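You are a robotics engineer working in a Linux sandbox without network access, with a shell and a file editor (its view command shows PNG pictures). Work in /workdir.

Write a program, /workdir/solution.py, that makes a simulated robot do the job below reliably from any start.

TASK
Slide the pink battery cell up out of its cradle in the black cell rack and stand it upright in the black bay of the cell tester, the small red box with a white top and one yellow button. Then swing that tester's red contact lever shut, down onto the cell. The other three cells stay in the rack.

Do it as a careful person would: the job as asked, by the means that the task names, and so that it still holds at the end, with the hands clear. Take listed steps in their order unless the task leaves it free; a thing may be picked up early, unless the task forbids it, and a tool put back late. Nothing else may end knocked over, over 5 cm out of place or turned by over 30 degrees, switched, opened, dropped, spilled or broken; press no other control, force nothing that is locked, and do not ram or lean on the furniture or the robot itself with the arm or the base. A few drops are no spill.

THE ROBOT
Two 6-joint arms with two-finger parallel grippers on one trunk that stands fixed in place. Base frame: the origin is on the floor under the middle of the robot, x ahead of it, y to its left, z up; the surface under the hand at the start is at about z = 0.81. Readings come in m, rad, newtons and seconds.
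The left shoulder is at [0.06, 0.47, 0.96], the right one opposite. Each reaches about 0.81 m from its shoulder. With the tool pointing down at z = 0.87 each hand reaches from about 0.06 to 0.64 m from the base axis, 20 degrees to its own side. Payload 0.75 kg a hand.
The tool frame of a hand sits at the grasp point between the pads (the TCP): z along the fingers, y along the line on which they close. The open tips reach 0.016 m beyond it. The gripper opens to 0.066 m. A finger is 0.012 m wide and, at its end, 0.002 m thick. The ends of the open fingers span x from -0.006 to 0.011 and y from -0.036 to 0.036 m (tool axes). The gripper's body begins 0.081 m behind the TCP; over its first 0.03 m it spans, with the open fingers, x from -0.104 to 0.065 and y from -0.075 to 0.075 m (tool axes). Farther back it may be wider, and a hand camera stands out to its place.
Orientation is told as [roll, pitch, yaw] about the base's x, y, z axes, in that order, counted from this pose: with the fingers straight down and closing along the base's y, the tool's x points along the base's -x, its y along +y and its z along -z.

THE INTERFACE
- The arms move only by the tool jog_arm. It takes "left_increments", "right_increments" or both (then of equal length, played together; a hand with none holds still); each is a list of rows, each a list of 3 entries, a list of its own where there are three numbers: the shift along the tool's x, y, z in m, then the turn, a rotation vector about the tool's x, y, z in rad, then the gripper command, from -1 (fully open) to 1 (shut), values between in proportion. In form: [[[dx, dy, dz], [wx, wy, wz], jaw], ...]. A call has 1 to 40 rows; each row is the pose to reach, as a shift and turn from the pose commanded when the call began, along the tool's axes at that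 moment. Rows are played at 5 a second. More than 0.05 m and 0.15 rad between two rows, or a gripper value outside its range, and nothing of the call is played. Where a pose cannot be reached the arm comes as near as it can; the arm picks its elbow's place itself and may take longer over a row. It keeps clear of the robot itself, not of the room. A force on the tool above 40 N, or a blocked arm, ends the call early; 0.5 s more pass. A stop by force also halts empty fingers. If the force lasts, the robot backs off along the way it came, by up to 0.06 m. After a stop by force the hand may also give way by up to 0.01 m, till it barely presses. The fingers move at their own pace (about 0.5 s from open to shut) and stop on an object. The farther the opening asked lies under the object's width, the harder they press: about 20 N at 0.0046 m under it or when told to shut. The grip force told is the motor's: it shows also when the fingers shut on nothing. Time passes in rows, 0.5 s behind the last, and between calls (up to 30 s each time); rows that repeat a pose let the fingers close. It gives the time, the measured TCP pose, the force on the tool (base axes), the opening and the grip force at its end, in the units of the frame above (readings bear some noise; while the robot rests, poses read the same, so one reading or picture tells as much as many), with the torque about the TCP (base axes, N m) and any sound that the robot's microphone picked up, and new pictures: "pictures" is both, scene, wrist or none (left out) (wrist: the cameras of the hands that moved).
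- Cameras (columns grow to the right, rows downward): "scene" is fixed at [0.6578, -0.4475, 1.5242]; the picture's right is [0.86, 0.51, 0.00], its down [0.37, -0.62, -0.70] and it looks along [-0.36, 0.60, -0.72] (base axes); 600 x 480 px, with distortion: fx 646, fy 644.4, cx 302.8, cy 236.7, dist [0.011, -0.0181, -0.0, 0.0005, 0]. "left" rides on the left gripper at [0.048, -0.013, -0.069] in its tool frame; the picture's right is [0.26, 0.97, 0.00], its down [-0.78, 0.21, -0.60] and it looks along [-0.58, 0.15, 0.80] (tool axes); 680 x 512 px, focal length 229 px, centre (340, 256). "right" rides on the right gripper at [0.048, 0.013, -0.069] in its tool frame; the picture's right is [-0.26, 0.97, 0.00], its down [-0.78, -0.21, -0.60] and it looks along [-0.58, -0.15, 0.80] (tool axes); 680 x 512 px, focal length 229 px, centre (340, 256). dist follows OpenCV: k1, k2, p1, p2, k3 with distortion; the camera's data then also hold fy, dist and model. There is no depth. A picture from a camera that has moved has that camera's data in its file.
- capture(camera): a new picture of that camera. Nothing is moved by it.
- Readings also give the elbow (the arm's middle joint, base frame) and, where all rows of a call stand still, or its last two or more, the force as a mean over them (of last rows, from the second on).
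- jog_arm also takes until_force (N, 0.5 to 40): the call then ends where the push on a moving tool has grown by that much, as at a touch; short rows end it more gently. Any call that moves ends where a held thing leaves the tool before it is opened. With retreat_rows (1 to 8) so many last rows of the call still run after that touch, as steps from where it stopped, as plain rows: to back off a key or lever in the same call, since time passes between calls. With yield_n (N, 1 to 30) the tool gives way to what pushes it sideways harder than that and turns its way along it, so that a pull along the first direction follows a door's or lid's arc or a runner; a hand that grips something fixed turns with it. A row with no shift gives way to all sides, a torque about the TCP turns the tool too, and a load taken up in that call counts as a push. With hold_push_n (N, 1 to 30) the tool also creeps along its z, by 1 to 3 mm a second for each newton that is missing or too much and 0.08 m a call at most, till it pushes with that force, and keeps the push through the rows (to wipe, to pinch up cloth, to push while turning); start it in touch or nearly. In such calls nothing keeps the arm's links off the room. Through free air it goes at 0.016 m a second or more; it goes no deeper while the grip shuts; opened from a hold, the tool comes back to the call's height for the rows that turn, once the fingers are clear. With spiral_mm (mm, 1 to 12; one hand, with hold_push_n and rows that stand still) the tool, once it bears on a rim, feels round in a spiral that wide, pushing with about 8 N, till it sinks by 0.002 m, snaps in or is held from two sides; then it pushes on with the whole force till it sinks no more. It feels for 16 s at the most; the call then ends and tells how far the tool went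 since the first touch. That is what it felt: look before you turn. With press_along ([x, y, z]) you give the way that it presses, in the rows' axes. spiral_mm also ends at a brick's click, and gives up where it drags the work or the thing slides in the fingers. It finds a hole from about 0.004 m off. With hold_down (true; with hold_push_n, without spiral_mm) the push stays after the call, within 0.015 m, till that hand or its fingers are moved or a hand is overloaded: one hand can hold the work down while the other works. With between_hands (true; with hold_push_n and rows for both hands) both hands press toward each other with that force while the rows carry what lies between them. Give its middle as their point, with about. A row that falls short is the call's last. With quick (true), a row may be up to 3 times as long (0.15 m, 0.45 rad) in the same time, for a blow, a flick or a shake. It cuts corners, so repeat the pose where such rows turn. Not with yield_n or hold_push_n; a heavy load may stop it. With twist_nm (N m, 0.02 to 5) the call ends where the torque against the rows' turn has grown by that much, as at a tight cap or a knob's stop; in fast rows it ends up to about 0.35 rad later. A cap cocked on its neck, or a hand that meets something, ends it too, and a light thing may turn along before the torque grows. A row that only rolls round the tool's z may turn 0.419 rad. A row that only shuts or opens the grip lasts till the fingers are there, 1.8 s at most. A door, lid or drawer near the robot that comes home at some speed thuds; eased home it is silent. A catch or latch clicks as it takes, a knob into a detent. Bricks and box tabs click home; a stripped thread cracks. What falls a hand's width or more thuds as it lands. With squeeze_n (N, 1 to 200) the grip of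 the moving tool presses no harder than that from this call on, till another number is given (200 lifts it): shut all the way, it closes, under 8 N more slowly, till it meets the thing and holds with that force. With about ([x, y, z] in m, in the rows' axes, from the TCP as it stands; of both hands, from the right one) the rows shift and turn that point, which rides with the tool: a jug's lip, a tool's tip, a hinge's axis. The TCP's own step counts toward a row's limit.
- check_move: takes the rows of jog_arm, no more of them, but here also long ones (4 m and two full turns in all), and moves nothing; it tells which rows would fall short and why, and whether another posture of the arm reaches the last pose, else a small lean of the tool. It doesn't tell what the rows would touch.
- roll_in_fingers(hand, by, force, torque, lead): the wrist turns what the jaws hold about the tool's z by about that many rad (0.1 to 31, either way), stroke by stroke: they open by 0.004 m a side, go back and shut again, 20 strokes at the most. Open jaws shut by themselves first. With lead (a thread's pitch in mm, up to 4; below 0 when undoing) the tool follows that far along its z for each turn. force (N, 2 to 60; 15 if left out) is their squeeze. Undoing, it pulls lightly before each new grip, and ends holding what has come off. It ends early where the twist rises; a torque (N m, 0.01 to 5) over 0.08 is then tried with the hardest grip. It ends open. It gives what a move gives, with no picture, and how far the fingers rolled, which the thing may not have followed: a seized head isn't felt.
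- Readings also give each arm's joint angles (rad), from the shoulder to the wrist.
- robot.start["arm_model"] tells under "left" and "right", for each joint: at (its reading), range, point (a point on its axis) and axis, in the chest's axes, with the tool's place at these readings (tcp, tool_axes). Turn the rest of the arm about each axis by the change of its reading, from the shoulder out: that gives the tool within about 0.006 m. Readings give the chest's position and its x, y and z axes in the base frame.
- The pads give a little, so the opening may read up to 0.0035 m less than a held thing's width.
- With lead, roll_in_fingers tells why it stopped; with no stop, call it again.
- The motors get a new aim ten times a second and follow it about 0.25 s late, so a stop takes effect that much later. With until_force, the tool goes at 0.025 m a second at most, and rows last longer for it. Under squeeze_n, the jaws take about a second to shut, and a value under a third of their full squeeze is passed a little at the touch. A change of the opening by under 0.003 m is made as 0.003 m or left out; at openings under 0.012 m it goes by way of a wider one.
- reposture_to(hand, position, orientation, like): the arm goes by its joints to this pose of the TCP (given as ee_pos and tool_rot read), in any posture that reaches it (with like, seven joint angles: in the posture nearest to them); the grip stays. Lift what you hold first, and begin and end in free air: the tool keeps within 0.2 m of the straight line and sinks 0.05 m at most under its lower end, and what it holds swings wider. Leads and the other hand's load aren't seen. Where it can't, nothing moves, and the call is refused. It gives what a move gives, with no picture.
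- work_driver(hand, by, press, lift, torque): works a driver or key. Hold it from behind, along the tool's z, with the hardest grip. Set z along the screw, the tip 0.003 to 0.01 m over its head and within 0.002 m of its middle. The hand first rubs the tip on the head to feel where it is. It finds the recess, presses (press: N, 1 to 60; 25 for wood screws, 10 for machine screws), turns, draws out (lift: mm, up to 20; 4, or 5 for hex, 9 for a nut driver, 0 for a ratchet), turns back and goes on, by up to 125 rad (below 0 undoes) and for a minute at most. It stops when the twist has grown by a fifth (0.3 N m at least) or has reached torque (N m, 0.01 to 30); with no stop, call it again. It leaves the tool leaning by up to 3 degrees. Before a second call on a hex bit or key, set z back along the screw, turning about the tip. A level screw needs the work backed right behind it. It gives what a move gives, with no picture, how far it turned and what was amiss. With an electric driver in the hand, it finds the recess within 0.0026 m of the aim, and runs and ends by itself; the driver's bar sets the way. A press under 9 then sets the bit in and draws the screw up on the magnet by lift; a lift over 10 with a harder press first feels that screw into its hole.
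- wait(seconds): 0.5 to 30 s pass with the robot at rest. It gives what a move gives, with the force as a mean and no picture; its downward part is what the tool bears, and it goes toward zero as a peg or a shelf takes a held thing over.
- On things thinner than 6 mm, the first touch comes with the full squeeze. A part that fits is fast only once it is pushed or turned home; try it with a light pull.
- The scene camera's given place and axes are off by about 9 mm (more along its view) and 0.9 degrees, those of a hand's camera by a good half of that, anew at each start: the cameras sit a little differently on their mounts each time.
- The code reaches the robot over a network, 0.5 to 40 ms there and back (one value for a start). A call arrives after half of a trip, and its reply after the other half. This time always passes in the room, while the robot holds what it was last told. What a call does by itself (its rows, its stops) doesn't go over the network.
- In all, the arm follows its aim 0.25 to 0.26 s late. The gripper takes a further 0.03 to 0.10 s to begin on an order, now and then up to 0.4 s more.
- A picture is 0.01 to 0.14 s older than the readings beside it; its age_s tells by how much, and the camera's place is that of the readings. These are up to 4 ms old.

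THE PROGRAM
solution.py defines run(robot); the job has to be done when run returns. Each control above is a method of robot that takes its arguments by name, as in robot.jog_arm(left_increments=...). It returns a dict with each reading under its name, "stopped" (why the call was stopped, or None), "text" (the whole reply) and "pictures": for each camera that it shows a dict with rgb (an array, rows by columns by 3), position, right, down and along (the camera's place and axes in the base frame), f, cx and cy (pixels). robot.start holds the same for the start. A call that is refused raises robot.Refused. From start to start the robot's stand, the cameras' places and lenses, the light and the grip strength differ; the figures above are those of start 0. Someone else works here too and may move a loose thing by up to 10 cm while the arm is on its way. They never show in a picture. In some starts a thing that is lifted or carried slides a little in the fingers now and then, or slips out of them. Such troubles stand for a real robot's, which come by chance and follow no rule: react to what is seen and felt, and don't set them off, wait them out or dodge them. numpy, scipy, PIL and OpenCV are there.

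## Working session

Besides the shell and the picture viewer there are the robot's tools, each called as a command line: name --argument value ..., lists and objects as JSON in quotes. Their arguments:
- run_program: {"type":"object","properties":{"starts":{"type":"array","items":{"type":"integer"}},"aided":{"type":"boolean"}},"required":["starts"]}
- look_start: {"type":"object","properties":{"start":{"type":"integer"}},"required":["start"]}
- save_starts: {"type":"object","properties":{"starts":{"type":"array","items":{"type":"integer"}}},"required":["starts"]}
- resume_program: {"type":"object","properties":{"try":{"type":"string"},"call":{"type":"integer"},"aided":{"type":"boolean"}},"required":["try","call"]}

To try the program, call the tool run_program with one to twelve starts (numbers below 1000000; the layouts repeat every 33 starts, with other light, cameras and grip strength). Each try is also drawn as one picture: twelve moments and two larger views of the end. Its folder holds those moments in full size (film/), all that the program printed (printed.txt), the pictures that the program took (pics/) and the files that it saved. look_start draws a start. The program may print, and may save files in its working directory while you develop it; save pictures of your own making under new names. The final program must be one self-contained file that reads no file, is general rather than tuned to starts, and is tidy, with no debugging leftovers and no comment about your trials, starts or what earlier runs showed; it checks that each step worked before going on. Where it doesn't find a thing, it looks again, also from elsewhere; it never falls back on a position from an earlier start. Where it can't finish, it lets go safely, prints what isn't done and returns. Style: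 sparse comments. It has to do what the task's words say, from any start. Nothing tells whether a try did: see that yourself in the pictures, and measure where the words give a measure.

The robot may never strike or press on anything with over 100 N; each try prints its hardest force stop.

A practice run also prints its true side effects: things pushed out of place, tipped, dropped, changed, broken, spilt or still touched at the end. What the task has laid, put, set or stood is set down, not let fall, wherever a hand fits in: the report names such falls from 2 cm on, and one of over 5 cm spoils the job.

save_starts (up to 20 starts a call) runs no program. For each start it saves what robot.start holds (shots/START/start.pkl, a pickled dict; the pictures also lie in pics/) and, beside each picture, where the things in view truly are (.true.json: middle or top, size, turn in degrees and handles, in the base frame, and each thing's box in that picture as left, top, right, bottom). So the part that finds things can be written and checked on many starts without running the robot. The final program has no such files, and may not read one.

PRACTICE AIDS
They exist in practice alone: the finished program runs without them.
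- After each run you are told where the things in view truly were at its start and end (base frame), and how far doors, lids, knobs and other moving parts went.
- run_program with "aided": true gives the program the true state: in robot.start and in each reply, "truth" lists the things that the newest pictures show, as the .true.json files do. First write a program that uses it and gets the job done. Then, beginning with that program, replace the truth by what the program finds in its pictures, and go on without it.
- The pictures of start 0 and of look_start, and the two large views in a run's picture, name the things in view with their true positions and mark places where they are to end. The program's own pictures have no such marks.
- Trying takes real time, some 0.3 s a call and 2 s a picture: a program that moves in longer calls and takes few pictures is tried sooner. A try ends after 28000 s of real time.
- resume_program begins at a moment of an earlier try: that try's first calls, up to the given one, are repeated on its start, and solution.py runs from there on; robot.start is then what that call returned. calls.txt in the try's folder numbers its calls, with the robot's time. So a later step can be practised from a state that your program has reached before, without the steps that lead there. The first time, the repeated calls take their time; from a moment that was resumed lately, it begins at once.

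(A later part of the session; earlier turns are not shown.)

View /tmp/s.png

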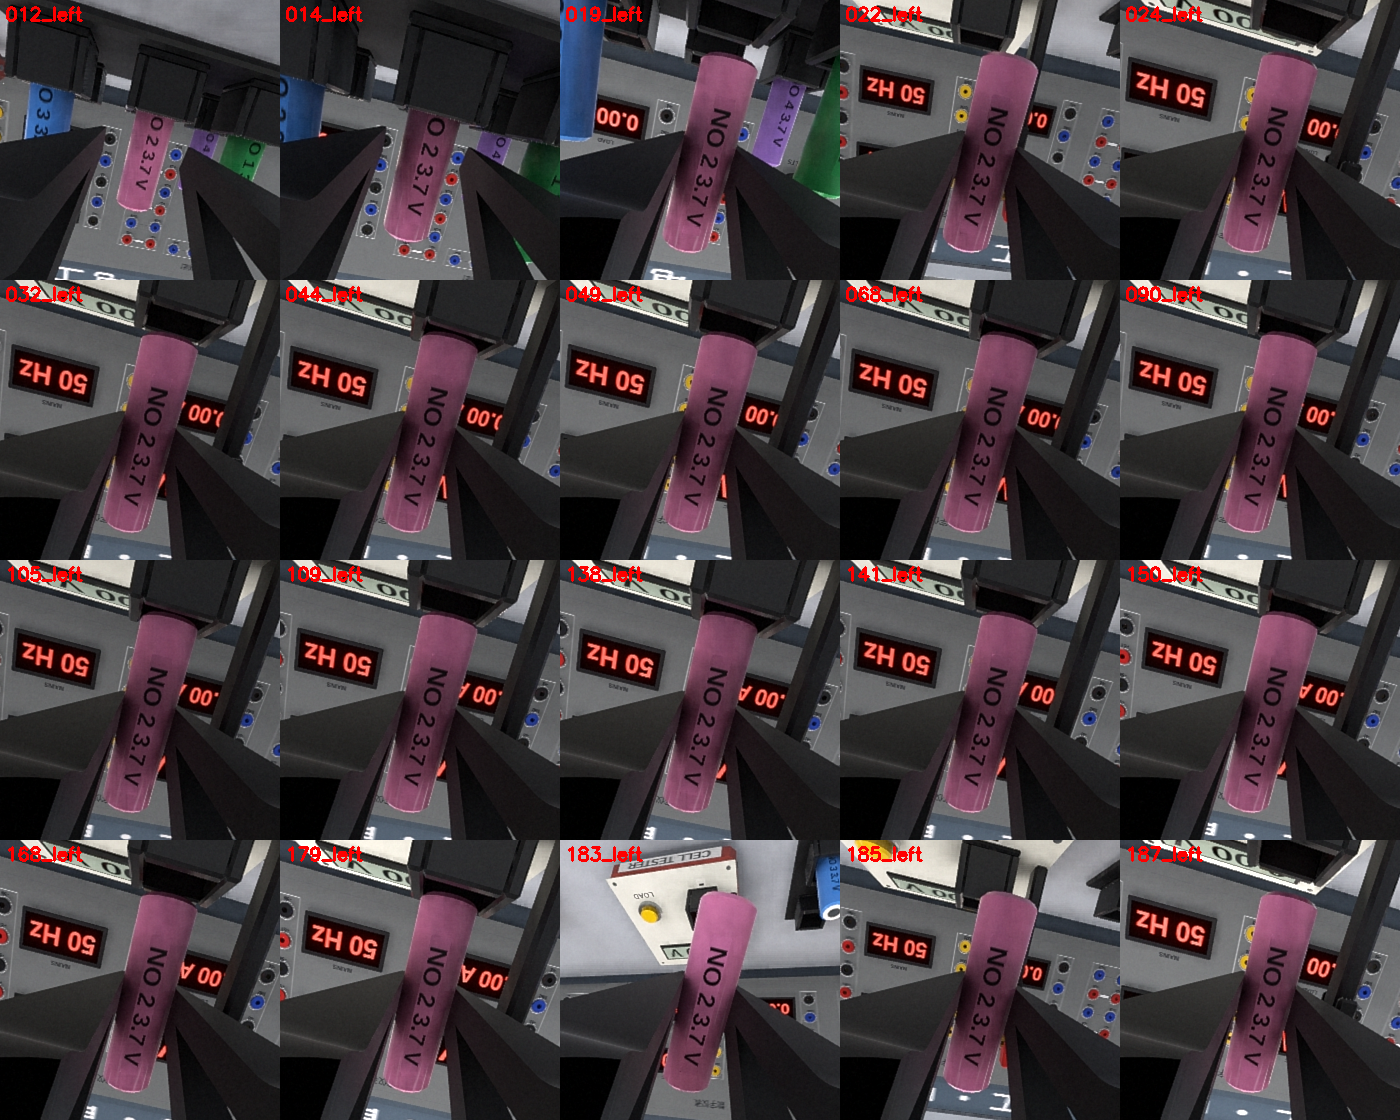

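```bash
cd /workdir; cmp solution.py runs/027_start4150/solution.py && cmp solution.py runs/026_start100/solution.py && echo same; grep -n 'DBG\|truth\|pickle\|open(' solution.py; grep -n '#' solution.py | cut -c1-150; python3 - <<'E'
import glob,cv2,numpy as np,os
rows=[]
for s in (102,111):
    fs=sorted(f for f in glob.glob(f'runs/026_start{s}/pics/*right.png'))[5:10]
    ims=[]
    for f in fs:
        im=cv2.imread(f)[70:350,200:480]
        im=cv2.resize(im,(240,240)); cv2.putText(im,f'{s} '+os.path.basename(f)[:3],(5,20),0,.6,(0,0,255),2); ims.append(im)
    rows.append(np.hstack(ims))
cv2.imwrite('/tmp/s.png',np.vstack(rows))
E
```

```text
same
17:# Sizes in m. The tester's and the rack's frames lie on the desk, the cell's at its foot.
37:# ---------------------------------------------------------------- geometry
88:# ---------------------------------------------------------------- models
151:# ---------------------------------------------------------------- fitting outlines
340:# ---------------------------------------------------------------- finding things
464:        # The rack looks the same from both sides, so one row of seats covers all cases.
538:# ---------------------------------------------------------------- arms
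647:        # Near things, joints that hardly take part keep their lead: a new one would jolt the hand sideways.
714:# ---------------------------------------------------------------- stances
721:# Heights over a holder's rim that the cell's foot is sent to, one after the other while the arm sags under them.
723:# A grip that costs more than this at the bay is changed first: the cell is laid down and taken anew.
725:# The hand's camera tells depth least well, so the cell is also tried these distances farther on.
787:# ---------------------------------------------------------------- the job
805:        self.held = None    # the cell's pose in the working hand's frame
806:        self.known = False  # whether that pose comes from the cradle, which tells it better than a picture
807:        self.misses = 0     # tries at the bay with this grip
808:        self.low = False    # whether the hand is down among the things
814:    # ---- looking
903:    # ---- planning
946:    # ---- moving
```

View /tmp/s.png

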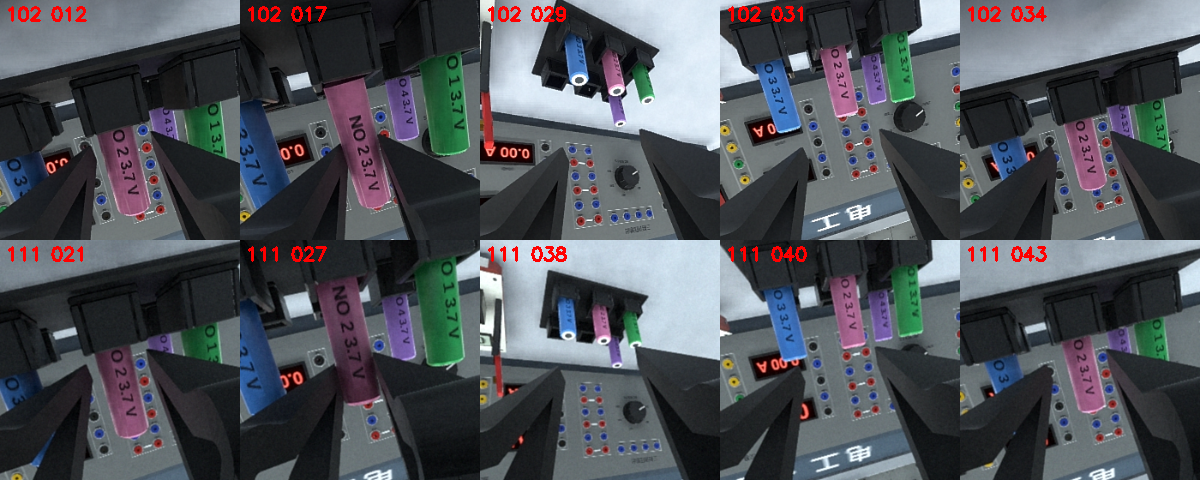

